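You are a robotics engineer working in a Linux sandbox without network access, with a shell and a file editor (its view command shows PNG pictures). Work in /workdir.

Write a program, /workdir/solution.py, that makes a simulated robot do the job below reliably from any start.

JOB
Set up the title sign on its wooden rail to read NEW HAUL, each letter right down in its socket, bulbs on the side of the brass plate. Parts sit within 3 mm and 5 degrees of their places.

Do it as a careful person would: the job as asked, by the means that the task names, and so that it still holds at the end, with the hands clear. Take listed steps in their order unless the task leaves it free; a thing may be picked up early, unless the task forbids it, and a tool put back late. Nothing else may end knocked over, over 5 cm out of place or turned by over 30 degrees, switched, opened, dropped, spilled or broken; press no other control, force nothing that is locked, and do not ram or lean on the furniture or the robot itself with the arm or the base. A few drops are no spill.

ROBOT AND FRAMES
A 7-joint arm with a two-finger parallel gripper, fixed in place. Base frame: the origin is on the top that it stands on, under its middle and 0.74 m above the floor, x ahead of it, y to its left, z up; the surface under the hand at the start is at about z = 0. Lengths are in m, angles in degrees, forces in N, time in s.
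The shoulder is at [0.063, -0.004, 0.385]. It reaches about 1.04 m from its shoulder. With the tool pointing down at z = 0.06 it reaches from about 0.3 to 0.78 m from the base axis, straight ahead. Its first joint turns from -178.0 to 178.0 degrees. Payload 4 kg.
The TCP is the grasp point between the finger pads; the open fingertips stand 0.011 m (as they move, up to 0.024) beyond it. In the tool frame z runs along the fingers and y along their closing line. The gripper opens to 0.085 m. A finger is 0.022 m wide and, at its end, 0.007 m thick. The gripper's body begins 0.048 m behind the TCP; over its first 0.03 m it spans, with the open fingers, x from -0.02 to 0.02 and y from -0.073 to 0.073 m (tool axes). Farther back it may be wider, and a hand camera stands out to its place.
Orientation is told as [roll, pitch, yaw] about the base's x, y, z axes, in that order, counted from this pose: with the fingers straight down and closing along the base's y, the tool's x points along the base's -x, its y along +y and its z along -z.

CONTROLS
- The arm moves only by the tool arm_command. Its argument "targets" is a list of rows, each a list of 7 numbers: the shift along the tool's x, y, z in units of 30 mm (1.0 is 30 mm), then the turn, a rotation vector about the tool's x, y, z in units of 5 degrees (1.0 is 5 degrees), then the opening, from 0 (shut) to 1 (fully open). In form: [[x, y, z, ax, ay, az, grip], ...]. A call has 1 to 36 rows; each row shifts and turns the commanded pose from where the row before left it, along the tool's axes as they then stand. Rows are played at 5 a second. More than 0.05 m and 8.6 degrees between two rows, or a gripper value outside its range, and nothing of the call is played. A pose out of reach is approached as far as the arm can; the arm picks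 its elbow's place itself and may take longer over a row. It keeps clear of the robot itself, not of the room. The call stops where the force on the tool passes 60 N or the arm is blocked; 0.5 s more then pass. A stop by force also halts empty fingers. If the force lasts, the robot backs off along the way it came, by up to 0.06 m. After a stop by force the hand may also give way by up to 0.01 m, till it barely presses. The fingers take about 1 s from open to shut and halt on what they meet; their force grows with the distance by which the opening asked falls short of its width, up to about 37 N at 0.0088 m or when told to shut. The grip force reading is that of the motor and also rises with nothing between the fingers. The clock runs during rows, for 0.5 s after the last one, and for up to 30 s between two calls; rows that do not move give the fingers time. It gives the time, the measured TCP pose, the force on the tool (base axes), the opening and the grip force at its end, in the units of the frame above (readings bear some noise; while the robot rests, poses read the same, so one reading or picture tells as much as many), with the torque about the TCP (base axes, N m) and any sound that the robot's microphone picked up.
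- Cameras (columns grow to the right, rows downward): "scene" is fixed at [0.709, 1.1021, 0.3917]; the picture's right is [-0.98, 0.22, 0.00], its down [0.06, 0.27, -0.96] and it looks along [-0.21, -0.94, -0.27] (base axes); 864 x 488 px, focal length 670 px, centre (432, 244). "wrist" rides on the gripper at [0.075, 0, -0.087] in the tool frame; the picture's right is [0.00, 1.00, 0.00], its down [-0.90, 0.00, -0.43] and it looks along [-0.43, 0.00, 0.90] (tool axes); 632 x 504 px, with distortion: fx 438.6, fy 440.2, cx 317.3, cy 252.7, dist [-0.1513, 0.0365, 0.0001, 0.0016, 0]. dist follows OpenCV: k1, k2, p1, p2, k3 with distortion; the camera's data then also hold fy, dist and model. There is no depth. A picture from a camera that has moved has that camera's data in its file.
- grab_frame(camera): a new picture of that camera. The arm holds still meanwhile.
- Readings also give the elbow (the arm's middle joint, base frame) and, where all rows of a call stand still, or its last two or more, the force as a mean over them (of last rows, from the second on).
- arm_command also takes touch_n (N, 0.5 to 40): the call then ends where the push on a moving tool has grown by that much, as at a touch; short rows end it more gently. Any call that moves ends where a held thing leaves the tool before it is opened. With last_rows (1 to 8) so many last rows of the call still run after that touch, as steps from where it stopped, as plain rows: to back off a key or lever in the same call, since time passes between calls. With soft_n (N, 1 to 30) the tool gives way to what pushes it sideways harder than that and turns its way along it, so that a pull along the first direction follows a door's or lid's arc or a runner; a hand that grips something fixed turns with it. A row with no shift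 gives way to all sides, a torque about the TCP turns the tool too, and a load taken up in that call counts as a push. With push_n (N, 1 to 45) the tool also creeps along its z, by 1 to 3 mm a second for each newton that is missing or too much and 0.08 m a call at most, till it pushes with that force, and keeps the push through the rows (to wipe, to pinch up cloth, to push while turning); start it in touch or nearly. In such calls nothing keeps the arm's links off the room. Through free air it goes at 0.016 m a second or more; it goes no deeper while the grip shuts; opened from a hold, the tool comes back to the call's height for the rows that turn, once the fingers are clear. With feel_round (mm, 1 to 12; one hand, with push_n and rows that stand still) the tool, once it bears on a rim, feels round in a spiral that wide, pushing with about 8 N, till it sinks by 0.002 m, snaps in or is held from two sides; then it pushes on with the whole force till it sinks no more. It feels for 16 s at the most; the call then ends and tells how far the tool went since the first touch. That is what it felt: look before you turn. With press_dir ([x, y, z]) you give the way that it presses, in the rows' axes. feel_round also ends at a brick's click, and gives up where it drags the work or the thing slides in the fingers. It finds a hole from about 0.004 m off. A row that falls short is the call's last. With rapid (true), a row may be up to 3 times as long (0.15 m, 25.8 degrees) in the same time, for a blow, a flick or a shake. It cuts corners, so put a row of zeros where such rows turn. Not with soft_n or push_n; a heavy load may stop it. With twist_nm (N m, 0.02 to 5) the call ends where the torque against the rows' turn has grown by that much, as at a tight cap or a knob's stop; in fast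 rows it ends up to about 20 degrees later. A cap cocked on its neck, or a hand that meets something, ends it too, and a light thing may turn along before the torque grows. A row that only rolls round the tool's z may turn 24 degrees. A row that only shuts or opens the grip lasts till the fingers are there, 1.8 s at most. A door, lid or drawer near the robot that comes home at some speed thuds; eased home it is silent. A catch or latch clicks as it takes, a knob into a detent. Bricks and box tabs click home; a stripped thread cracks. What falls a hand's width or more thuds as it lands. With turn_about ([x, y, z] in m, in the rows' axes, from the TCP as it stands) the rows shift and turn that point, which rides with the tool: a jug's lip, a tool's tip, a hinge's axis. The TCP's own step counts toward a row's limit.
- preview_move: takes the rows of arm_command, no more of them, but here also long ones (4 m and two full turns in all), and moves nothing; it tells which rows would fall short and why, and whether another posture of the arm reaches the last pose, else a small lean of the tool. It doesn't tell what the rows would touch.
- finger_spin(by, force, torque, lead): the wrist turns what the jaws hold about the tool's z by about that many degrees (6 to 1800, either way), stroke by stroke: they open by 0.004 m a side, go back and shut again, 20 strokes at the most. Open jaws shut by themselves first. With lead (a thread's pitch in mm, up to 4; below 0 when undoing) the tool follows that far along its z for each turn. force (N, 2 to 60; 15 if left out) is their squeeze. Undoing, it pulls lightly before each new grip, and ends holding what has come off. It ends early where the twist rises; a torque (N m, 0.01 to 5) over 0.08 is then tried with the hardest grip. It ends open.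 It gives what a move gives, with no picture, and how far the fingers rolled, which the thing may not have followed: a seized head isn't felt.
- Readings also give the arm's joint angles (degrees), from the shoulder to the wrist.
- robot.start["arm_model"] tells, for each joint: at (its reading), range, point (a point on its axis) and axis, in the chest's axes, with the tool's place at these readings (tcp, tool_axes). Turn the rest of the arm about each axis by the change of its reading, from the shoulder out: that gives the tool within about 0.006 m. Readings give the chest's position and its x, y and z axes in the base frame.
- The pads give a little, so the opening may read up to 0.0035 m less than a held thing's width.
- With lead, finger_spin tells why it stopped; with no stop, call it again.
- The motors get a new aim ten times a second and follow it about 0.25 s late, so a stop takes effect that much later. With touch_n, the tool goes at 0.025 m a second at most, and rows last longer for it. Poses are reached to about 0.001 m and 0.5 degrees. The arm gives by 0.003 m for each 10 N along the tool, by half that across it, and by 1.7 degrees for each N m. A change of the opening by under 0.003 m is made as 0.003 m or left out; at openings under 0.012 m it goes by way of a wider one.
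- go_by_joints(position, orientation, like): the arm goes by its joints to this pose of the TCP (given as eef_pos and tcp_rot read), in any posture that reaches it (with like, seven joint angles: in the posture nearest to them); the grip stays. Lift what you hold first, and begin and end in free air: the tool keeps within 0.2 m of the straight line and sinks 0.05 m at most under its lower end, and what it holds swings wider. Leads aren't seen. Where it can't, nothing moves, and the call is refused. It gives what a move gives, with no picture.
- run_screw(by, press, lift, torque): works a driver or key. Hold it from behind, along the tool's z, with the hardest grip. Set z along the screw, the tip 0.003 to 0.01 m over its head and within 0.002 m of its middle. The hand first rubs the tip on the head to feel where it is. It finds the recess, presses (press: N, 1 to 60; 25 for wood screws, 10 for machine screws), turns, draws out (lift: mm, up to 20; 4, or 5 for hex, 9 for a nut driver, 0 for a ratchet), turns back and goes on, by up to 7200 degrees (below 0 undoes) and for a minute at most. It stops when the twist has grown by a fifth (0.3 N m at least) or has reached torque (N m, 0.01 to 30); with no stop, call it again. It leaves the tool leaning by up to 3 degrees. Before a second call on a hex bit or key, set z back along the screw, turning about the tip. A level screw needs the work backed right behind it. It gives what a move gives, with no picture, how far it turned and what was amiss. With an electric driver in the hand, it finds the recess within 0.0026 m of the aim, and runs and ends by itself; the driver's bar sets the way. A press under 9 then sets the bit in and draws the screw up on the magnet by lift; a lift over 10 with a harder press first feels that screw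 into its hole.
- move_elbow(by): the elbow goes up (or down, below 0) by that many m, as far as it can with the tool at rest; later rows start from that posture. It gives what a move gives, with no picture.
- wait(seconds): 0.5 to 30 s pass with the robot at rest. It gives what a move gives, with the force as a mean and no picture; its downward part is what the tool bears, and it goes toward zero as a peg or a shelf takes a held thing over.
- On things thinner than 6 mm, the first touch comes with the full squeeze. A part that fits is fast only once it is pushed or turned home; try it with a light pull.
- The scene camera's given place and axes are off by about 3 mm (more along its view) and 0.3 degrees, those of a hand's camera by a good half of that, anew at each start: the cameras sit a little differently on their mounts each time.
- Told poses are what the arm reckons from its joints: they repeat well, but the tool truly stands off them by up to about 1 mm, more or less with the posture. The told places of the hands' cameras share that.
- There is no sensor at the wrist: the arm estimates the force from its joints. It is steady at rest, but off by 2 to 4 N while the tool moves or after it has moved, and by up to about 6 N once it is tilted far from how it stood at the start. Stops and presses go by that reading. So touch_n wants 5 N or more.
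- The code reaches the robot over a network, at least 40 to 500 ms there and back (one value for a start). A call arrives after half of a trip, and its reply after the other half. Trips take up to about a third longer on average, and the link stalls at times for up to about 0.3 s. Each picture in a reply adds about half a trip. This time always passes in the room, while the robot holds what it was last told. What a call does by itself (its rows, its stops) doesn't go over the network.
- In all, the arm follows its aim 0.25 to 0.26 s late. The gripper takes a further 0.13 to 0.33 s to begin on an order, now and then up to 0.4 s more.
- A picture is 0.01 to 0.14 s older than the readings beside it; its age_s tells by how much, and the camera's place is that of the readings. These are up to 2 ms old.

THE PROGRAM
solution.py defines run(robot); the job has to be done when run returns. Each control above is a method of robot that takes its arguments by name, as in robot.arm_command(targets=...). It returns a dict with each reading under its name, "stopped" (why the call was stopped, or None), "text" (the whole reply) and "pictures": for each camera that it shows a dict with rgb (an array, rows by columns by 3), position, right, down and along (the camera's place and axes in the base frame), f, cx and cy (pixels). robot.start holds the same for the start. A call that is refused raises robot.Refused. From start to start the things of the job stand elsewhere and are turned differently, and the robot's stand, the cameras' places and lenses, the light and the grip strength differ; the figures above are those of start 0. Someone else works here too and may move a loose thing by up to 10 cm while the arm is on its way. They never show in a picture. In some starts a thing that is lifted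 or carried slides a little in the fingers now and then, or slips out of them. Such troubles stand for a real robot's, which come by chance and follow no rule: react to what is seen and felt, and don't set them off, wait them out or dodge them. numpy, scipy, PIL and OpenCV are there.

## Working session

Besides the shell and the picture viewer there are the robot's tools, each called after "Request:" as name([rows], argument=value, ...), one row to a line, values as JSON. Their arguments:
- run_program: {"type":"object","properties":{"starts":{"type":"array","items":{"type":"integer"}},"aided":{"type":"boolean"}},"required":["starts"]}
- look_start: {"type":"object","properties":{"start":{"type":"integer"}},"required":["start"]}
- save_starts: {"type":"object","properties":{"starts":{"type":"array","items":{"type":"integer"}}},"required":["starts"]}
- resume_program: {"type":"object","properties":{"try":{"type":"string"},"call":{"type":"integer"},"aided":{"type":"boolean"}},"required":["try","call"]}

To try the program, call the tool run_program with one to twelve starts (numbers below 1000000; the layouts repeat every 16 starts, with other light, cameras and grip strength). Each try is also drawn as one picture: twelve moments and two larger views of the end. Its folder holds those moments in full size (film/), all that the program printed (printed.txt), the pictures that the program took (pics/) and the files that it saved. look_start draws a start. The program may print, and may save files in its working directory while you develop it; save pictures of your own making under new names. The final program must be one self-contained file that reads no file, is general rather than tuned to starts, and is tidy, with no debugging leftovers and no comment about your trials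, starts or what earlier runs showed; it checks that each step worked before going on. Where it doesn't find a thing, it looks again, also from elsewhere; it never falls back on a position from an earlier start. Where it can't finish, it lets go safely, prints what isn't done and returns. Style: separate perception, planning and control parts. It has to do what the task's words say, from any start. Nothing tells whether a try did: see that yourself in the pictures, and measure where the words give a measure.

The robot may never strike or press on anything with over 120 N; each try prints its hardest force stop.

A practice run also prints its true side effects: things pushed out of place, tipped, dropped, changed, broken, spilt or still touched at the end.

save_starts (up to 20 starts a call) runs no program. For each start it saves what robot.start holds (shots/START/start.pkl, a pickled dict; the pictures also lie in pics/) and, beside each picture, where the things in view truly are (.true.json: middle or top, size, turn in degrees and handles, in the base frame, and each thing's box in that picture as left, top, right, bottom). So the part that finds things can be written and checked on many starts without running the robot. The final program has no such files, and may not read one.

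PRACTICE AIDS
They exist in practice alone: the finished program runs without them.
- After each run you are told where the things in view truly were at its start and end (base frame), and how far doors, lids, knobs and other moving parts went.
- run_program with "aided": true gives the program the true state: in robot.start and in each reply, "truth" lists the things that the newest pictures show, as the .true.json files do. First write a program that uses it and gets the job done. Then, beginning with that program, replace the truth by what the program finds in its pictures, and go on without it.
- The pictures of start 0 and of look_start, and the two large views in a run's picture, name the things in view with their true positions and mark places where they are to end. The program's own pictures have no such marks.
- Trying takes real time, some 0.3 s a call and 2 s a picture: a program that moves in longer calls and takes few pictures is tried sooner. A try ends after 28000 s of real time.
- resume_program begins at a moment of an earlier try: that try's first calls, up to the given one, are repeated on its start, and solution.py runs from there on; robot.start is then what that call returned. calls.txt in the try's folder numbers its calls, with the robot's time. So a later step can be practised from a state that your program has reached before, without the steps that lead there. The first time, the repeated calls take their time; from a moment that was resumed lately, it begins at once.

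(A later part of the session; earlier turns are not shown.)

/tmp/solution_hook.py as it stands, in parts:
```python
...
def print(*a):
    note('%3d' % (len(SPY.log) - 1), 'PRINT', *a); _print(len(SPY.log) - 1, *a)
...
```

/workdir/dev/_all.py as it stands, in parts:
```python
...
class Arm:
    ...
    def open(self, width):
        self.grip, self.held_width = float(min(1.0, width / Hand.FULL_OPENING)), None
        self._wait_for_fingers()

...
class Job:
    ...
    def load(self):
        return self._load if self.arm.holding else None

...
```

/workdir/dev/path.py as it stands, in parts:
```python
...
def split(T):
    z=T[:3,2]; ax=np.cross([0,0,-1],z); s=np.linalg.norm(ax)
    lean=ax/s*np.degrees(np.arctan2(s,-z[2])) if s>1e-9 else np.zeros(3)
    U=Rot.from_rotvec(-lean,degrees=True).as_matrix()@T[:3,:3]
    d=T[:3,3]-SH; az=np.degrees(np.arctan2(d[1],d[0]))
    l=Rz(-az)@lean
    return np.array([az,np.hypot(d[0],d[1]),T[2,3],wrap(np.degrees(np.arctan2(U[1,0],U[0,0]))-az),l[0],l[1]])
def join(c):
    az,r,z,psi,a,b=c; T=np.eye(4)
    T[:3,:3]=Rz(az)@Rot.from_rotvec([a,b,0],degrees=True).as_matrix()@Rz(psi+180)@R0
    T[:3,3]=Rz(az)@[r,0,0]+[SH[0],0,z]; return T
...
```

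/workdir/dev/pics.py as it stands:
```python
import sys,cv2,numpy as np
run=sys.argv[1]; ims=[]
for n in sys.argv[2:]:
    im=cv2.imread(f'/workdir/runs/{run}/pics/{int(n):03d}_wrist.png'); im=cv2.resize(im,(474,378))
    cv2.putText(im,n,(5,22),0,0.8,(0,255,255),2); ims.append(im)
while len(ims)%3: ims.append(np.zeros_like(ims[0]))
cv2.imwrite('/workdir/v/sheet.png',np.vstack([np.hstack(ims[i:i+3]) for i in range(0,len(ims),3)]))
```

Request:
run_program(starts=[102,103,104,105,106,107,108,109,110,112,113,143], aided=false)

```text
start 102: the program ran to its end; ended at 467 s after 237 calls; force stops 0; side effects: none; picture: runs/040_start102/film.png
truly, at the start (base frame, m): sign rail middle [0.503, 0.115, 0.015], turned -138.0 degrees; red sign letter middle [0.246, 0.137, 0.036], turned -98.0 degrees; orange sign letter middle [0.495, 0.328, 0.036], turned -102.0 degrees; yellow sign letter middle [0.692, 0.113, 0.036], turned -3.0 degrees; green sign letter middle [0.5, -0.028, 0.036], turned -6.0 degrees; teal sign letter middle [0.743, 0.231, 0.036], turned 54.0 degrees; blue sign letter middle [0.613, 0.416, 0.036], turned 7.0 degrees; purple sign letter middle [0.453, 0.222, 0.036], turned -81.0 degrees; pink sign letter middle [0.378, 0.124, 0.036], turned -120.0 degrees
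truly, at the end (base frame, m): sign rail middle [0.503, 0.115, 0.015], turned -138.0 degrees; red sign letter middle [0.635, 0.233, 0.054], turned -138.0 degrees; orange sign letter middle [0.595, 0.197, 0.054], turned -138.0 degrees; yellow sign letter middle [0.554, 0.161, 0.054], turned -139.0 degrees; green sign letter middle [0.491, 0.105, 0.054], turned -138.0 degrees; teal sign letter middle [0.451, 0.069, 0.054], turned -138.0 degrees; blue sign letter middle [0.41, 0.034, 0.054], turned -138.0 degrees; purple sign letter middle [0.37, -0.002, 0.054], turned -138.0 degrees; pink sign letter middle [0.378, 0.124, 0.036], turned -120.0 degrees; shock mount middle [0.276, -0.035, 0.022], turned -135.0 degrees; grey sign letter middle [0.552, 0.014, 0.036], turned -130.0 degrees; microphone stem middle [0.194, -0.074, 0.023], turned -135.0 degrees; microphone body middle [0.308, -0.159, 0.046], turned -135.0 degrees; microphone capsule middle [0.124, -0.117, 0.009], turned -135.0 degrees
The sign reads NEW HAUL.

start 103: the program ran to its end; ended at 1842 s after 709 calls; force stops 0; side effects: sign m tipped; sign m was pushed out of place; picture: runs/040_start103/film.png
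truly, at the start (base frame, m): sign rail middle [0.622, 0.226, 0.015], turned -135.0 degrees; red sign letter middle [0.374, 0.215, 0.036], turned -158.0 degrees; orange sign letter middle [0.539, 0.383, 0.036], turned 15.0 degrees; yellow sign letter middle [0.729, 0.182, 0.036], turned -72.0 degrees; green sign letter middle [0.558, 0.004, 0.036], turned 145.0 degrees; teal sign letter middle [0.783, 0.248, 0.036], turned 153.0 degrees; blue sign letter middle [0.588, 0.456, 0.036], turned -132.0 degrees; purple sign letter middle [0.47, 0.331, 0.036], turned 123.0 degrees; pink sign letter middle [0.484, 0.23, 0.036], turned -120.0 degrees; shock mount middle [0.382, 0.071, 0.022], turned -135.0 degrees; grey sign letter middle [0.658, 0.12, 0.036], turned -130.0 degrees; microphone stem middle [0.301, 0.032, 0.023], turned -135.0 degrees; microphone body middle [0.414, -0.053, 0.046], turned -135.0 degrees
truly, at the end (base frame, m): sign rail middle [0.596, 0.251, 0.015], turned -125.0 degrees; red sign letter middle [0.697, 0.397, 0.054], turned -125.0 degrees; orange sign letter middle [0.666, 0.352, 0.054], turned -125.0 degrees; yellow sign letter middle [0.636, 0.308, 0.054], turned -125.0 degrees; green sign letter middle [0.587, 0.239, 0.054], turned -125.0 degrees; teal sign letter middle [0.557, 0.194, 0.054], turned -125.0 degrees; blue sign letter middle [0.526, 0.15, 0.054], turned -125.0 degrees; purple sign letter middle [0.496, 0.106, 0.054], turned -125.0 degrees; pink sign letter middle [0.503, 0.224, 0.027], turned -125.0 degrees; shock mount middle [0.382, 0.071, 0.022], turned -135.0 degrees; grey sign letter middle [0.66, 0.123, 0.036], turned -131.0 degrees; microphone stem middle [0.301, 0.032, 0.023], turned -135.0 degrees; microphone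 body middle [0.414, -0.053, 0.046], turned -135.0 degrees; microphone capsule middle [0.23, -0.011, 0.009], turned -135.0 degrees
N: it slipped out of the fingers
N: it slipped out of the fingers
W: it slipped out of the fingers
H: it slipped out of the fingers
H: it is not where it was
U: it slipped out of the fingers
The sign reads NEW HAUL.

start 104: the program ran to its end; ended at 504 s after 241 calls; force stops 0; side effects: none; picture: runs/040_start104/film.png
truly, at the start (base frame, m): sign rail middle [0.537, 0.167, 0.015], turned -138.0 degrees; red sign letter middle [0.338, 0.142, 0.036], turned -136.0 degrees; orange sign letter middle [0.427, 0.306, 0.036], turned -86.0 degrees; yellow sign letter middle [0.703, 0.139, 0.036], turned -59.0 degrees; green sign letter middle [0.527, -0.088, 0.036], turned -132.0 degrees; teal sign letter middle [0.738, 0.192, 0.036], turned 169.0 degrees; blue sign letter middle [0.544, 0.301, 0.036], turned 166.0 degrees; purple sign letter middle [0.501, 0.252, 0.036], turned -168.0 degrees; pink sign letter middle [0.414, 0.159, 0.036], turned -120.0 degrees
truly, at the end (base frame, m): sign rail middle [0.537, 0.167, 0.015], turned -138.0 degrees; red sign letter middle [0.668, 0.286, 0.054], turned -138.0 degrees; orange sign letter middle [0.627, 0.25, 0.054], turned -138.0 degrees; yellow sign letter middle [0.588, 0.213, 0.054], turned -138.0 degrees; green sign letter middle [0.526, 0.157, 0.054], turned -138.0 degrees; teal sign letter middle [0.486, 0.12, 0.054], turned -138.0 degrees; blue sign letter middle [0.446, 0.084, 0.054], turned -138.0 degrees; purple sign letter middle [0.406, 0.048, 0.054], turned -138.0 degrees; pink sign letter middle [0.414, 0.159, 0.036], turned -120.0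 degrees; shock mount middle [0.311, 0.0, 0.022], turned -135.0 degrees; grey sign letter middle [0.587, 0.049, 0.036], turned -130.0 degrees; microphone stem middle [0.23, -0.039, 0.023], turned -135.0 degrees; microphone body middle [0.343, -0.124, 0.046], turned -135.0 degrees; microphone capsule middle [0.159, -0.081, 0.009], turned -135.0 degrees
The sign reads NEW HAUL.

start 105: the program ran to its end; ended at 598 s after 237 calls; force stops 0; side effects: none; picture: runs/040_start105/film.png
truly, at the start (base frame, m): sign rail middle [0.596, 0.182, 0.015], turned -136.0 degrees; red sign letter middle [0.359, 0.182, 0.036], turned 134.0 degrees; orange sign letter middle [0.454, 0.338, 0.036], turned 84.0 degrees; yellow sign letter middle [0.687, 0.14, 0.036], turned 114.0 degrees; green sign letter middle [0.441, -0.059, 0.036], turned 2.0 degrees; teal sign letter middle [0.803, 0.229, 0.036], turned 66.0 degrees; blue sign letter middle [0.618, 0.354, 0.036], turned 171.0 degrees; purple sign letter middle [0.561, 0.334, 0.036], turned -49.0 degrees; pink sign letter middle [0.449, 0.194, 0.036], turned -120.0 degrees
truly, at the end (base frame, m): sign rail middle [0.596, 0.182, 0.015], turned -136.0 degrees; red sign letter middle [0.724, 0.305, 0.054], turned -137.0 degrees; orange sign letter middle [0.685, 0.267, 0.054], turned -137.0 degrees; yellow sign letter middle [0.646, 0.23, 0.054], turned -136.0 degrees; green sign letter middle [0.585, 0.171, 0.054], turned -136.0 degrees; teal sign letter middle [0.546, 0.134, 0.054], turned -136.0 degrees; blue sign letter middle [0.507, 0.097, 0.054], turned -137.0 degrees; purple sign letter middle [0.468, 0.06, 0.054], turned -136.0 degrees; pink sign letter middle [0.449, 0.194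, 0.036], turned -120.0 degrees; grey sign letter middle [0.622, 0.085, 0.036], turned -130.0 degrees; shock mount middle [0.346, 0.035, 0.022], turned -135.0 degrees; microphone stem middle [0.265, -0.004, 0.023], turned -135.0 degrees; microphone body middle [0.378, -0.088, 0.046], turned -135.0 degrees; microphone capsule middle [0.194, -0.046, 0.009], turned -135.0 degrees
The sign reads NEW HAUL.

start 106: the program ran to its end; ended at 536 s after 229 calls; force stops 0; side effects: none; picture: runs/040_start106/film.png
truly, at the start (base frame, m): sign rail middle [0.532, 0.151, 0.015], turned -137.0 degrees; red sign letter middle [0.344, 0.098, 0.036], turned -173.0 degrees; orange sign letter middle [0.563, 0.308, 0.036], turned 24.0 degrees; yellow sign letter middle [0.685, 0.122, 0.036], turned -1.0 degrees; green sign letter middle [0.51, -0.026, 0.036], turned -167.0 degrees; teal sign letter middle [0.739, 0.215, 0.036], turned -40.0 degrees; blue sign letter middle [0.426, 0.358, 0.036], turned 9.0 degrees; purple sign letter middle [0.437, 0.242, 0.036], turned 164.0 degrees; pink sign letter middle [0.414, 0.159, 0.036], turned -120.0 degrees; grey sign letter middle [0.587, 0.049, 0.036], turned -130.0 degrees
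truly, at the end (base frame, m): sign rail middle [0.531, 0.151, 0.015], turned -137.0 degrees; red sign letter middle [0.66, 0.272, 0.054], turned -137.0 degrees; orange sign letter middle [0.621, 0.235, 0.054], turned -137.0 degrees; yellow sign letter middle [0.582, 0.198, 0.054], turned -137.0 degrees; green sign letter middle [0.521, 0.141, 0.054], turned -136.0 degrees; teal sign letter middle [0.481, 0.104, 0.054], turned -137.0 degrees; blue sign letter middle [0.442, 0.067, 0.054], turned -137.0 degrees; purple sign letter middle [0.403, 0.03, 0.054], turned -137.0 degrees; pink sign letter middle [0.414, 0.159, 0.036], turned -120.0 degrees; shock mount middle [0.311, 0.0, 0.022], turned -135.0 degrees; grey sign letter middle [0.587, 0.049, 0.036], turned -130.0 degrees; microphone stem middle [0.23, -0.039, 0.023], turned -135.0 degrees; microphone body middle [0.343, -0.124, 0.046], turned -135.0 degrees; microphone capsule middle [0.159, -0.081, 0.009], turned -135.0 degrees
The sign reads NEW HAUL.

start 107: the program ran to its end; ended at 583 s after 238 calls; force stops 0; side effects: none; picture: runs/040_start107/film.png
truly, at the start (base frame, m): sign rail middle [0.587, 0.191, 0.015], turned -135.0 degrees; red sign letter middle [0.348, 0.243, 0.036], turned 1.0 degrees; orange sign letter middle [0.532, 0.321, 0.036], turned -147.0 degrees; yellow sign letter middle [0.706, 0.143, 0.036], turned -31.0 degrees; green sign letter middle [0.493, -0.052, 0.036], turned 78.0 degrees; teal sign letter middle [0.761, 0.207, 0.036], turned -89.0 degrees; blue sign letter middle [0.542, 0.458, 0.036], turned -82.0 degrees; purple sign letter middle [0.483, 0.273, 0.036], turned -26.0 degrees; microphone body middle [0.378, -0.088,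 0.046], turned -135.0 degrees; microphone leaflet middle [0.445, -0.346, 0.133], turned -135.0 degrees; sign leaflet middle [0.777, -0.015, 0.133], turned -135.0 degrees; grey sign letter middle [0.622, 0.085, 0.036], turned -130.0 degrees; shock mount middle [0.346, 0.035, 0.022], turned -135.0 degrees; microphone stem middle [0.265, -0.004, 0.023], turned -135.0 degrees
truly, at the end (base frame, m): sign rail middle [0.587, 0.191, 0.015], turned -135.0 degrees; red sign letter middle [0.712, 0.316, 0.054], turned -135.0 degrees; orange sign letter middle [0.674, 0.278, 0.054], turned -135.0 degrees; yellow sign letter middle [0.636, 0.239, 0.054], turned -135.0 degrees; green sign letter middle [0.577, 0.18, 0.054], turned -135.0 degrees; teal sign letter middle [0.538, 0.142, 0.054], turned -135.0 degrees; blue sign letter middle [0.5, 0.103, 0.054], turned -135.0 degrees; purple sign letter middle [0.462, 0.066, 0.054], turned -135.0 degrees; pink sign letter middle [0.449, 0.194, 0.036], turned -120.0 degrees; shock mount middle [0.346, 0.035, 0.022], turned -135.0 degrees; grey sign letter middle [0.622, 0.085, 0.036], turned -130.0 degrees; microphone stem middle [0.265, -0.004, 0.023], turned -135.0 degrees; microphone body middle [0.378, -0.088, 0.046], turned -135.0 degrees; sign leaflet middle [0.777, -0.015, 0.133], turned -135.0 degrees
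The sign reads NEW HAUL.

start 108: the program ran to its end; ended at 799 s after 371 calls; force stops 0; side effects: none; picture: runs/040_start108/film.png
truly, at the start (base frame, m): sign rail middle [0.551, 0.16, 0.015], turned -134.0 degrees; red sign letter middle [0.292, 0.099, 0.036], turned 16.0 degrees; orange sign letter middle [0.41, 0.316, 0.036], turned -90.0 degrees; yellow sign letter middle [0.678, 0.147, 0.036], turned -173.0 degrees; green sign letter middle [0.508, -0.013, 0.036], turned 16.0 degrees; teal sign letter middle [0.771, 0.256, 0.036], turned 100.0 degrees; blue sign letter middle [0.629, 0.47, 0.036], turned 11.0 degrees; purple sign letter middle [0.469, 0.25, 0.036], turned -13.0 degrees; sign leaflet middle [0.712, -0.038, 0.133], turned -137.0 degrees; grey sign letter middle [0.587, 0.049, 0.036], turned -130.0 degrees; microphone body middle [0.343, -0.124, 0.046], turned -135.0 degrees; shock mount middle [0.311, 0.0, 0.022], turned -135.0 degrees; pink sign letter middle [0.414, 0.159, 0.036], turned -120.0 degrees; microphone leaflet middle [0.409, -0.381, 0.133], turned -135.0 degrees; microphone stem middle [0.23, -0.039, 0.023], turned -135.0 degrees
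truly, at the end (base frame, m): sign rail middle [0.551, 0.16, 0.015], turned -134.0 degrees; red sign letter middle [0.675, 0.287, 0.054], turned -134.0 degrees; orange sign letter middle [0.637, 0.248, 0.054], turned -134.0 degrees; yellow sign letter middle [0.6, 0.209, 0.054], turned -134.0 degrees; green sign letter middle [0.541, 0.149, 0.054], turned -134.0 degrees; teal sign letter middle [0.504, 0.11, 0.054], turned -134.0 degrees; blue sign letter middle [0.465, 0.071, 0.054], turned -134.0 degrees; purple sign letter middle [0.428, 0.033, 0.054], turned -135.0 degrees; pink sign letter middle [0.414, 0.159, 0.036], turned -120.0 degrees; shock mount middle [0.311, 0.0, 0.022], turned -135.0 degrees; grey sign letter middle [0.587, 0.049, 0.036], turned -130.0 degrees; microphone stem middle [0.23, -0.039, 0.023], turned -135.0 degrees; microphone body middle [0.343, -0.124, 0.046], turned -135.0 degrees; sign leaflet middle [0.712, -0.038, 0.133], turned -137.0 degrees; microphone capsule middle [0.159, -0.081, 0.009], turned -135.0 degrees
L: it caught on the socket's rim
L: it caught on the socket's rim
L: it caught on the socket's rim
L: it caught on the socket's rim
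L: it won't go into its socket
The sign reads NEW HAUL.

start 109: the program ran to its end; ended at 494 s after 234 calls; force stops 0; side effects: none; picture: runs/040_start109/film.png
truly, at the start (base frame, m): sign rail middle [0.552, 0.148, 0.015], turned -135.0 degrees; red sign letter middle [0.329, 0.262, 0.036], turned -84.0 degrees; orange sign letter middle [0.612, 0.317, 0.036], turned 122.0 degrees; yellow sign letter middle [0.655, 0.126, 0.036], turned -119.0 degrees; green sign letter middle [0.513, -0.013, 0.036], turned 70.0 degrees; teal sign letter middle [0.699, 0.188, 0.036], turned -144.0 degrees; blue sign letter middle [0.578, 0.496, 0.036], turned 158.0 degrees; purple sign letter middle [0.503, 0.334, 0.036], turned -134.0 degrees; sign leaflet middle [0.703, -0.025, 0.133], turned -135.0 degrees; grey sign letter middle [0.587, 0.049, 0.036], turned -130.0 degrees; microphone body middle [0.343, -0.124, 0.046], turned -135.0 degrees; shock mount middle [0.311, 0.0, 0.022], turned -135.0 degrees; pink sign letter middle [0.414, 0.159, 0.036], turned -120.0 degrees; light switch rocker middle [0.555, -0.414, 0.403], turned to 7.0 degrees (shut -7.0, open 7.0); microphone leaflet middle [0.409, -0.381, 0.133], turned -135.0 degrees; microphone stem middle [0.23, -0.039, 0.023], turned -135.0 degrees
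truly, at the end (base frame, m): sign rail middle [0.552, 0.148, 0.015], turned -135.0 degrees; red sign letter middle [0.678, 0.272, 0.054], turned -135.0 degrees; orange sign letter middle [0.64, 0.234, 0.054], turned -135.0 degrees; yellow sign letter middle [0.601, 0.196, 0.054], turned -135.0 degrees; green sign letter middle [0.541, 0.138, 0.054], turned -135.0 degrees; teal sign letter middle [0.503, 0.099, 0.054], turned -135.0 degrees; blue sign letter middle [0.465, 0.061, 0.054], turned -135.0 degrees; purple sign letter middle [0.427, 0.023, 0.054], turned -135.0 degrees; pink sign letter middle [0.414, 0.159, 0.036], turned -120.0 degrees; shock mount middle [0.311, 0.0, 0.022], turned -135.0 degrees; grey sign letter middle [0.587, 0.049, 0.036], turned -130.0 degrees; microphone stem middle [0.23, -0.039, 0.023], turned -135.0 degrees; microphone body middle [0.343, -0.124, 0.046], turned -135.0 degrees; sign leaflet middle [0.703, -0.025, 0.133], turned -135.0 degrees; microphone capsule middle [0.159, -0.081, 0.009], turned -135.0 degrees
truly, parts that move: light switch rocker turns from -7 (shut) to 7 (open) degrees: 7 at the start, 7 to 7 on the way, 7 at the end
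The sign reads NEW HAUL.

start 110: the program ran to its end; ended at 577 s after 242 calls; force stops 0; side effects: none; picture: runs/040_start110/film.png
truly, at the start (base frame, m): sign rail middle [0.513, 0.142, 0.015], turned -137.0 degrees; red sign letter middle [0.29, 0.155, 0.036], turned -30.0 degrees; orange sign letter middle [0.429, 0.291, 0.036], turned -48.0 degrees; yellow sign letter middle [0.615, 0.096, 0.036], turned 63.0 degrees; green sign letter middle [0.454, -0.063, 0.036], turned 48.0 degrees; teal sign letter middle [0.662, 0.171, 0.036], turned -123.0 degrees; blue sign letter middle [0.464, 0.387, 0.036], turned 158.0 degrees; purple sign letter middle [0.466, 0.229, 0.036], turned -122.0 degrees; pink sign letter middle [0.378, 0.124, 0.036], turned -120.0 degrees; grey sign letter middle [0.552, 0.014, 0.036], turned -130.0 degrees
truly, at the end (base frame, m): sign rail middle [0.513, 0.142, 0.015], turned -137.0 degrees; red sign letter middle [0.643, 0.262, 0.054], turned -137.0 degrees; orange sign letter middle [0.604, 0.225, 0.054], turned -137.0 degrees; yellow sign letter middle [0.564, 0.189, 0.054], turned -137.0 degrees; green sign letter middle [0.502, 0.132, 0.054], turned -137.0 degrees; teal sign letter middle [0.462, 0.095, 0.054], turned -138.0 degrees; blue sign letter middle [0.422, 0.058, 0.054], turned -138.0 degrees; purple sign letter middle [0.383, 0.023, 0.054], turned -137.0 degrees; pink sign letter middle [0.378, 0.124, 0.036], turned -120.0 degrees; shock mount middle [0.276, -0.035, 0.022], turned -135.0 degrees; grey sign letter middle [0.552, 0.014, 0.036], turned -130.0 degrees; microphone stem middle [0.194, -0.074, 0.023], turned -135.0 degrees; microphone body middle [0.308, -0.159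, 0.046], turned -135.0 degrees; sign leaflet middle [0.692, -0.062, 0.133], turned -142.0 degrees
The sign reads NEW HAUL.

start 112: the program ran to its end; ended at 483 s after 229 calls; force stops 0; side effects: none; picture: runs/040_start112/film.png
truly, at the start (base frame, m): sign rail middle [0.644, 0.265, 0.015], turned -138.0 degrees; red sign letter middle [0.364, 0.189, 0.036], turned 31.0 degrees; orange sign letter middle [0.563, 0.314, 0.036], turned -138.0 degrees; yellow sign letter middle [0.712, 0.215, 0.036], turned -107.0 degrees; green sign letter middle [0.557, 0.036, 0.036], turned -41.0 degrees; teal sign letter middle [0.777, 0.273, 0.036], turned 34.0 degrees; blue sign letter middle [0.541, 0.424, 0.036], turned -29.0 degrees; purple sign letter middle [0.506, 0.351, 0.036], turned 114.0 degrees; pink sign letter middle [0.484, 0.23, 0.036], turned -120.0 degrees
truly, at the end (base frame, m): sign rail middle [0.643, 0.266, 0.015], turned -138.0 degrees; red sign letter middle [0.774, 0.385, 0.054], turned -138.0 degrees; orange sign letter middle [0.733, 0.349, 0.054], turned -137.0 degrees; yellow sign letter middle [0.694, 0.312, 0.054], turned -138.0 degrees; green sign letter middle [0.632, 0.255, 0.054], turned -138.0 degrees; teal sign letter middle [0.592, 0.219, 0.054], turned -138.0 degrees; blue sign letter middle [0.552, 0.182, 0.054], turned -138.0 degrees; purple sign letter middle [0.512, 0.146, 0.054], turned -138.0 degrees; pink sign letter middle [0.484, 0.23, 0.036], turned -120.0 degrees; grey sign letter middle [0.658, 0.12, 0.036], turned -130.0 degrees; shock mount middle [0.382, 0.071, 0.022], turned -135.0 degrees; microphone stem middle [0.301, 0.032, 0.023], turned -135.0 degrees; microphone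 body middle [0.414, -0.053, 0.046], turned -135.0 degrees; sign leaflet middle [0.838, 0.073, 0.133], turned -130.0 degrees
The sign reads NEW HAUL.

start 113: the program ran to its end; ended at 602 s after 267 calls; force stops 0; side effects: none; picture: runs/040_start113/film.png
truly, at the start (base frame, m): sign rail middle [0.555, 0.151, 0.015], turned -135.0 degrees; red sign letter middle [0.313, 0.197, 0.036], turned 31.0 degrees; orange sign letter middle [0.395, 0.283, 0.036], turned 8.0 degrees; yellow sign letter middle [0.661, 0.096, 0.036], turned 107.0 degrees; green sign letter middle [0.518, -0.004, 0.036], turned -168.0 degrees; teal sign letter middle [0.779, 0.318, 0.036], turned 97.0 degrees; blue sign letter middle [0.655, 0.409, 0.036], turned 20.0 degrees; purple sign letter middle [0.534, 0.288, 0.036], turned -176.0 degrees; pink sign letter middle [0.414, 0.159, 0.036], turned -120.0 degrees; grey sign letter middle [0.587, 0.049, 0.036], turned -130.0 degrees; shock mount middle [0.311, 0.0, 0.022], turned -135.0 degrees
truly, at the end (base frame, m): sign rail middle [0.554, 0.15, 0.015], turned -135.0 degrees; red sign letter middle [0.679, 0.276, 0.054], turned -135.0 degrees; orange sign letter middle [0.641, 0.238, 0.054], turned -135.0 degrees; yellow sign letter middle [0.603, 0.2, 0.054], turned -135.0 degrees; green sign letter middle [0.544, 0.14, 0.054], turned -135.0 degrees; teal sign letter middle [0.506, 0.101, 0.054], turned -135.0 degrees; blue sign letter middle [0.467, 0.063, 0.054], turned -135.0 degrees; purple sign letter middle [0.43, 0.025, 0.054], turned -135.0 degrees; pink sign letter middle [0.414, 0.159, 0.036], turned -120.0 degrees; shock mount middle [0.311, 0.0, 0.022], turned -135.0 degrees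; grey sign letter middle [0.587, 0.049, 0.036], turned -130.0 degrees; microphone stem middle [0.23, -0.039, 0.023], turned -135.0 degrees; microphone body middle [0.343, -0.124, 0.046], turned -135.0 degrees; microphone capsule middle [0.159, -0.081, 0.009], turned -135.0 degrees
The sign reads NEW HAUL.

start 143: the program ran to its end; ended at 782 s after 322 calls; force stops 0; side effects: none; picture: runs/040_start143/film.png
truly, at the start (base frame, m): sign rail middle [0.3, 0.493, 0.015], turned -91.0 degrees; red sign letter middle [0.109, 0.324, 0.036], turned 132.0 degrees; orange sign letter middle [0.229, 0.661, 0.036], turned -85.0 degrees; yellow sign letter middle [0.393, 0.529, 0.036], turned 11.0 degrees; green sign letter middle [0.387, 0.37, 0.036], turned 150.0 degrees; teal sign letter middle [0.394, 0.691, 0.036], turned -20.0 degrees; blue sign letter middle [0.136, 0.603, 0.036], turned -81.0 degrees; purple sign letter middle [0.13, 0.486, 0.036], turned 113.0 degrees; grey sign letter middle [0.38, 0.45, 0.036], turned -85.0 degrees; microphone body middle [0.33, 0.155, 0.046], turned -90.0 degrees; sign leaflet middle [0.564, 0.533, 0.133], turned -90.0 degrees; microphone leaflet middle [0.559, 0.02, 0.133], turned -90.0 degrees; shock mount middle [0.22, 0.22, 0.022], turned -90.0 degrees; pink sign letter middle [0.18, 0.405, 0.036], turned -75.0 degrees; microphone stem middle [0.19, 0.135, 0.023], turned -90.0 degrees; microphone base middle [0.293, 0.02, 0.016], turned -90.0 degrees
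truly, at the end (base frame, m): sign rail middle [0.3, 0.492, 0.015], turned -91.0 degrees; red sign letter middle [0.303, 0.669, 0.054], turned -91.0 degrees; orange sign letter middle [0.302, 0.615, 0.054], turned -91.0 degrees; yellow sign letter middle [0.301, 0.561, 0.054], turned -91.0 degrees; green sign letter middle [0.3, 0.477, 0.054], turned -91.0 degrees; teal sign letter middle [0.298, 0.423, 0.054], turned -91.0 degrees; blue sign letter middle [0.298, 0.369, 0.054], turned -91.0 degrees; purple sign letter middle [0.297, 0.315, 0.054], turned -91.0 degrees; pink sign letter middle [0.18, 0.405, 0.036], turned -75.0 degrees; grey sign letter middle [0.38, 0.45, 0.036], turned -85.0 degrees; shock mount middle [0.22, 0.22, 0.022], turned -90.0 degrees; microphone stem middle [0.19, 0.135, 0.023], turned -90.0 degrees; microphone body middle [0.33, 0.155, 0.046], turned -90.0 degrees; microphone capsule middle [0.17, 0.055, 0.009], turned -90.0 degrees; sign leaflet middle [0.564, 0.533, 0.133], turned -90.0 degrees
The sign reads NEW HAUL.
```

View /workdir/runs/040_start103/film.png

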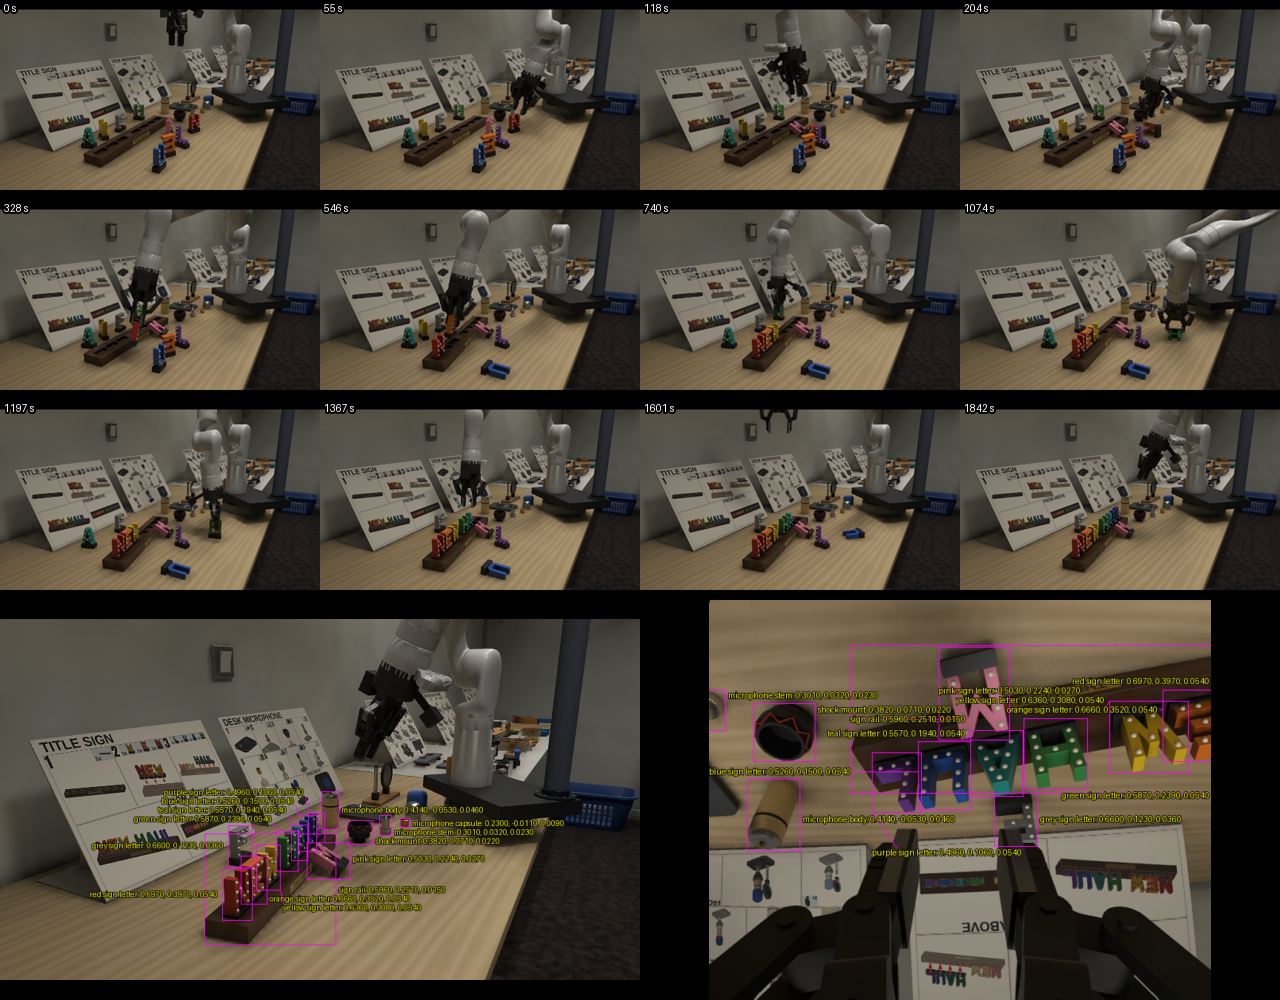

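```bash
cd /workdir && python - <<'EOF'
import json,glob,numpy as np,re
run='runs/040_start103'
calls=[l.split() for l in open(run+'/calls.txt') if l[0].isdigit()]
g=[(int(c[0]),float(c[1])) for c in calls if c[3]=='grab_frame']
fs=[f for f in sorted(glob.glob(run+'/pics/*.json')) if not f.split('/')[-1].startswith('000')]
print(len(g),len(fs))
out=[]
for (c,t),f in zip(g,fs):
    p=json.load(open(f)); n=f.split('/')[-1][:-5]
    out.append('%s@%d'%(n.replace('_wrist','').replace('_scene','S'),t)+('' if 'scene' in n else ':%d'%(p['position'][2]*100)))
print(' '.join(out))
EOF
```

```text
164 164
004@6:49 008@13:49 012@20:49 019@51:22 023@56:17 031@66:16 038@80:49 042@87:49 046@93:49 047S@108 050@112:27 054@119:27 058@126:27 063@159:19 066@164:14 073@174:14 078@194:13 084S@204 088@209:28 092@215:28 095@222:28 101@260:21 104@265:18 111@275:18 117@289:13 126@304:21 129@309:16 135@318:15 143@334:17 152@354:15 161@371:21 164@375:16 170@385:16 176@398:49 179@404:49 182@411:49 183S@424 186@429:29 189@436:29 192@443:29 197@462:22 200@467:17 206@477:16 211@486:17 214@491:16 220@502:14 228@519:23 231@524:18 237@533:17 242@547:18 245@552:17 251@564:15 259@579:24 262@584:19 270@600:49 273@606:49 277@613:49 278S@624 282@631:29 285@638:29 288@645:29 293@667:25 296@671:20 302@681:19 305@688:20 308@693:18 315@705:16 324@728:24 327@733:19 334@743:18 339@758:49 342@765:49 345@772:49 346S@779 349@784:27 353@791:27 356@798:27 361@835:22 364@840:17 370@849:16 375@870:15 381S@880 386@887:27 389@894:27 393@902:27 400@938:12 404@944:49 407@951:49 410@958:49 411S@968 414@972:30 417@979:27 420@986:27 427@1020:20 430@1025:17 436@1035:18 439@1047:7 442@1066:18 448S@1079 452@1086:27 455@1093:27 458@1100:27 465@1139:20 468@1144:17 474@1153:17 478@1167:5 487@1186:22 490@1191:17 497@1200:16 503@1213:18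 510@1231:16 518@1247:23 521@1252:18 528@1261:17 533@1275:18 536@1279:16 542@1290:15 550@1312:23 553@1317:18 559@1326:17 565@1345:18 568@1350:16 574@1361:15 577S@1367 580@1371:27 583@1378:27 586@1385:27 591@1427:22 594@1432:18 601@1442:17 604@1455:16 609S@1465 613@1471:27 616@1477:27 619@1484:27 625@1522:20 628@1527:17 634@1537:17 646@1582:49 649@1588:49 652@1595:49 653S@1601 657@1607:27 660@1613:27 663@1620:30 668@1648:20 671@1653:17 677@1663:17 681@1677:6 691@1695:23 694@1700:18 700@1710:17 703@1719:18 706@1723:15 712@1735:14 720@1754:24 723@1758:19 729@1768:18 735@1789:19 738@1794:17 744@1805:16 751@1825:25 754@1829:25 757@1832:25
```

```bash
cd /workdir && python dev/pics.py 040_start103 31 38 135 143 152 161 170 176 192; awk '$2>312 && $2<400' runs/040_start103/calls.txt | tr '\n' ';' | sed 's/ s arm_command//g'; sed -n '/^def plan_put/,/^def [a-z_]*(/p;/^def plan_standoff/,/^def [a-z_]*(/p;/^def plan_route/,/^def [a-z_]*(/p' solution.py
```

```text
108 313.4;109 315.5;110 317.2;111 318.4 s wait;112 318.6 s grab_frame;113 328.4;114 330.6;115 331.5;116 332.4;117 333.3;118 334.5 s wait;119 334.7 s grab_frame;120 342.3 s move_elbow;121 349.4;122 350.8;123 351.7;124 352.6;125 353.5;126 354.7 s wait;127 354.9 s grab_frame;128 358.9;129 362.2;130 363.9;131 366.2;132 368.0;133 369.7;134 370.9 s wait;135 371.1 s grab_frame;136 374.5;137 375.8 s wait;138 375.9 s grab_frame;139 377.5;140 380.0;141 381.9;142 383.9;143 385.1 s wait;144 385.3 s grab_frame;145 391.1;146 393.1;147 396.6;148 397.8 s wait;149 398.0 s grab_frame;def plan_route(bench, start, wrist_angle, goal, shape, loaded):
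    """Poses from above the start to above the goal, on which a shape in the tool frame clears everything.

    The empty hand goes straight, save round the robot's base. A load is carried as low as it can be,
    on the way where a fall would do the least harm.
    """
    air, first, last = Airspace(bench), to_polar(start), to_polar(goal)
    first[3] = wrist_angle + wrap(first[3] - wrist_angle)
    count = 3 + int(np.max(np.abs(last - first) / (3, 0.03, 0.03, 6, 6, 6)))
    steps = np.linspace(first, last, max(count, 14) if loaded and count > 5 else count)
    swing = np.radians(steps[:, 0] - steps[:, 0].mean()).clip(-1.3, 1.3)
    steps[:, 1] = np.maximum(steps[:, 1] * np.cos(swing[0]) / np.cos(swing), np.minimum(steps[:, 1], 0.4))
    if not loaded:
        steps[:, 2] = np.maximum(steps[:, 2], 0.1)
        return air.lifted(steps, shape)
    steps[1:-1, 2] = 0.0
    way = np.array([np.radians(last[0] - first[0]) * steps[:, 1].mean(), last[1] - first[1]])
    aside = np.r_[unit(way)[::-1] * (np.degrees(1 / steps[:, 1].mean()), -1), 0, 0, 0, 0]
    swells = [np.sin(np.pi * np.linspace(0, 1, len(steps)) ** skew) for skew in (1, 0.7, 1.5)]
    bends = [np.outer(swell * size, aside) for swell in swells for size in np.linspace(-0.14, 0.14, 15)]
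    routes = [air.lifted(steps + bend, shape) for bend in (bends if count > 5 else [0])]
    return min(routes, key=lambda route: air.exposure([start, *route, goal]))


def viewpoint(point, bearing, distance, slant):
def plan_put(bench, letter, tool, hold, width, seating):
    """Where a letter can go as it is held. Gives the goal and whether that is the socket, or None.

    On the table it may be let go a few mm short, should the fingertips touch down first.
    """
    for rank, goals in enumerate(goal_sets(bench, letter, tool[:3, 3])):
        if goals and (rank or seating):
            costs = putting_costs(goals, hold[None], not rank)[0]
            goal, _ = best_goal(bench, letter, goals, costs, hold, width, 5 * MM if rank else 0)
            if goal is not None:
                return goal, not rank
    return None


def plan_drag(bench, letter):
def plan_standoff(bench, tool, shape):
    """The lowest place over or beside a tool pose at a socket that can be reached without a close look."""
    along = bench.poses[RAIL][:3, 0]
    tools = np.array([shift(*along * x * MM) @ tool for x in (0, 32, 40, -32, -40)])
    lifts = Airspace(bench).shortfall(tools, shape).clip(0, None)
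    best = np.argmax(lifts < lifts.min() + 12 * MM)
    return shift(z=lifts[best]) @ tools[best]


# ======================================================================================
# Control
# ======================================================================================

ROW_UNITS = np.array([0.03, 0.03, 0.03, 5, 5, 5])
BRISK, STEADY, SLOW, GENTLE = (45 * MM, 8.0), (30 * MM, 6.0), (8 * MM, 3.0), (2 * MM, 1.5)


class Trouble(Exception):
    """A step didn't go as planned, so what is known of the table may no longer hold."""


class DeadEnd(Trouble):
    """Every way of doing a step has been tried."""


def tool_pose(reading):
```

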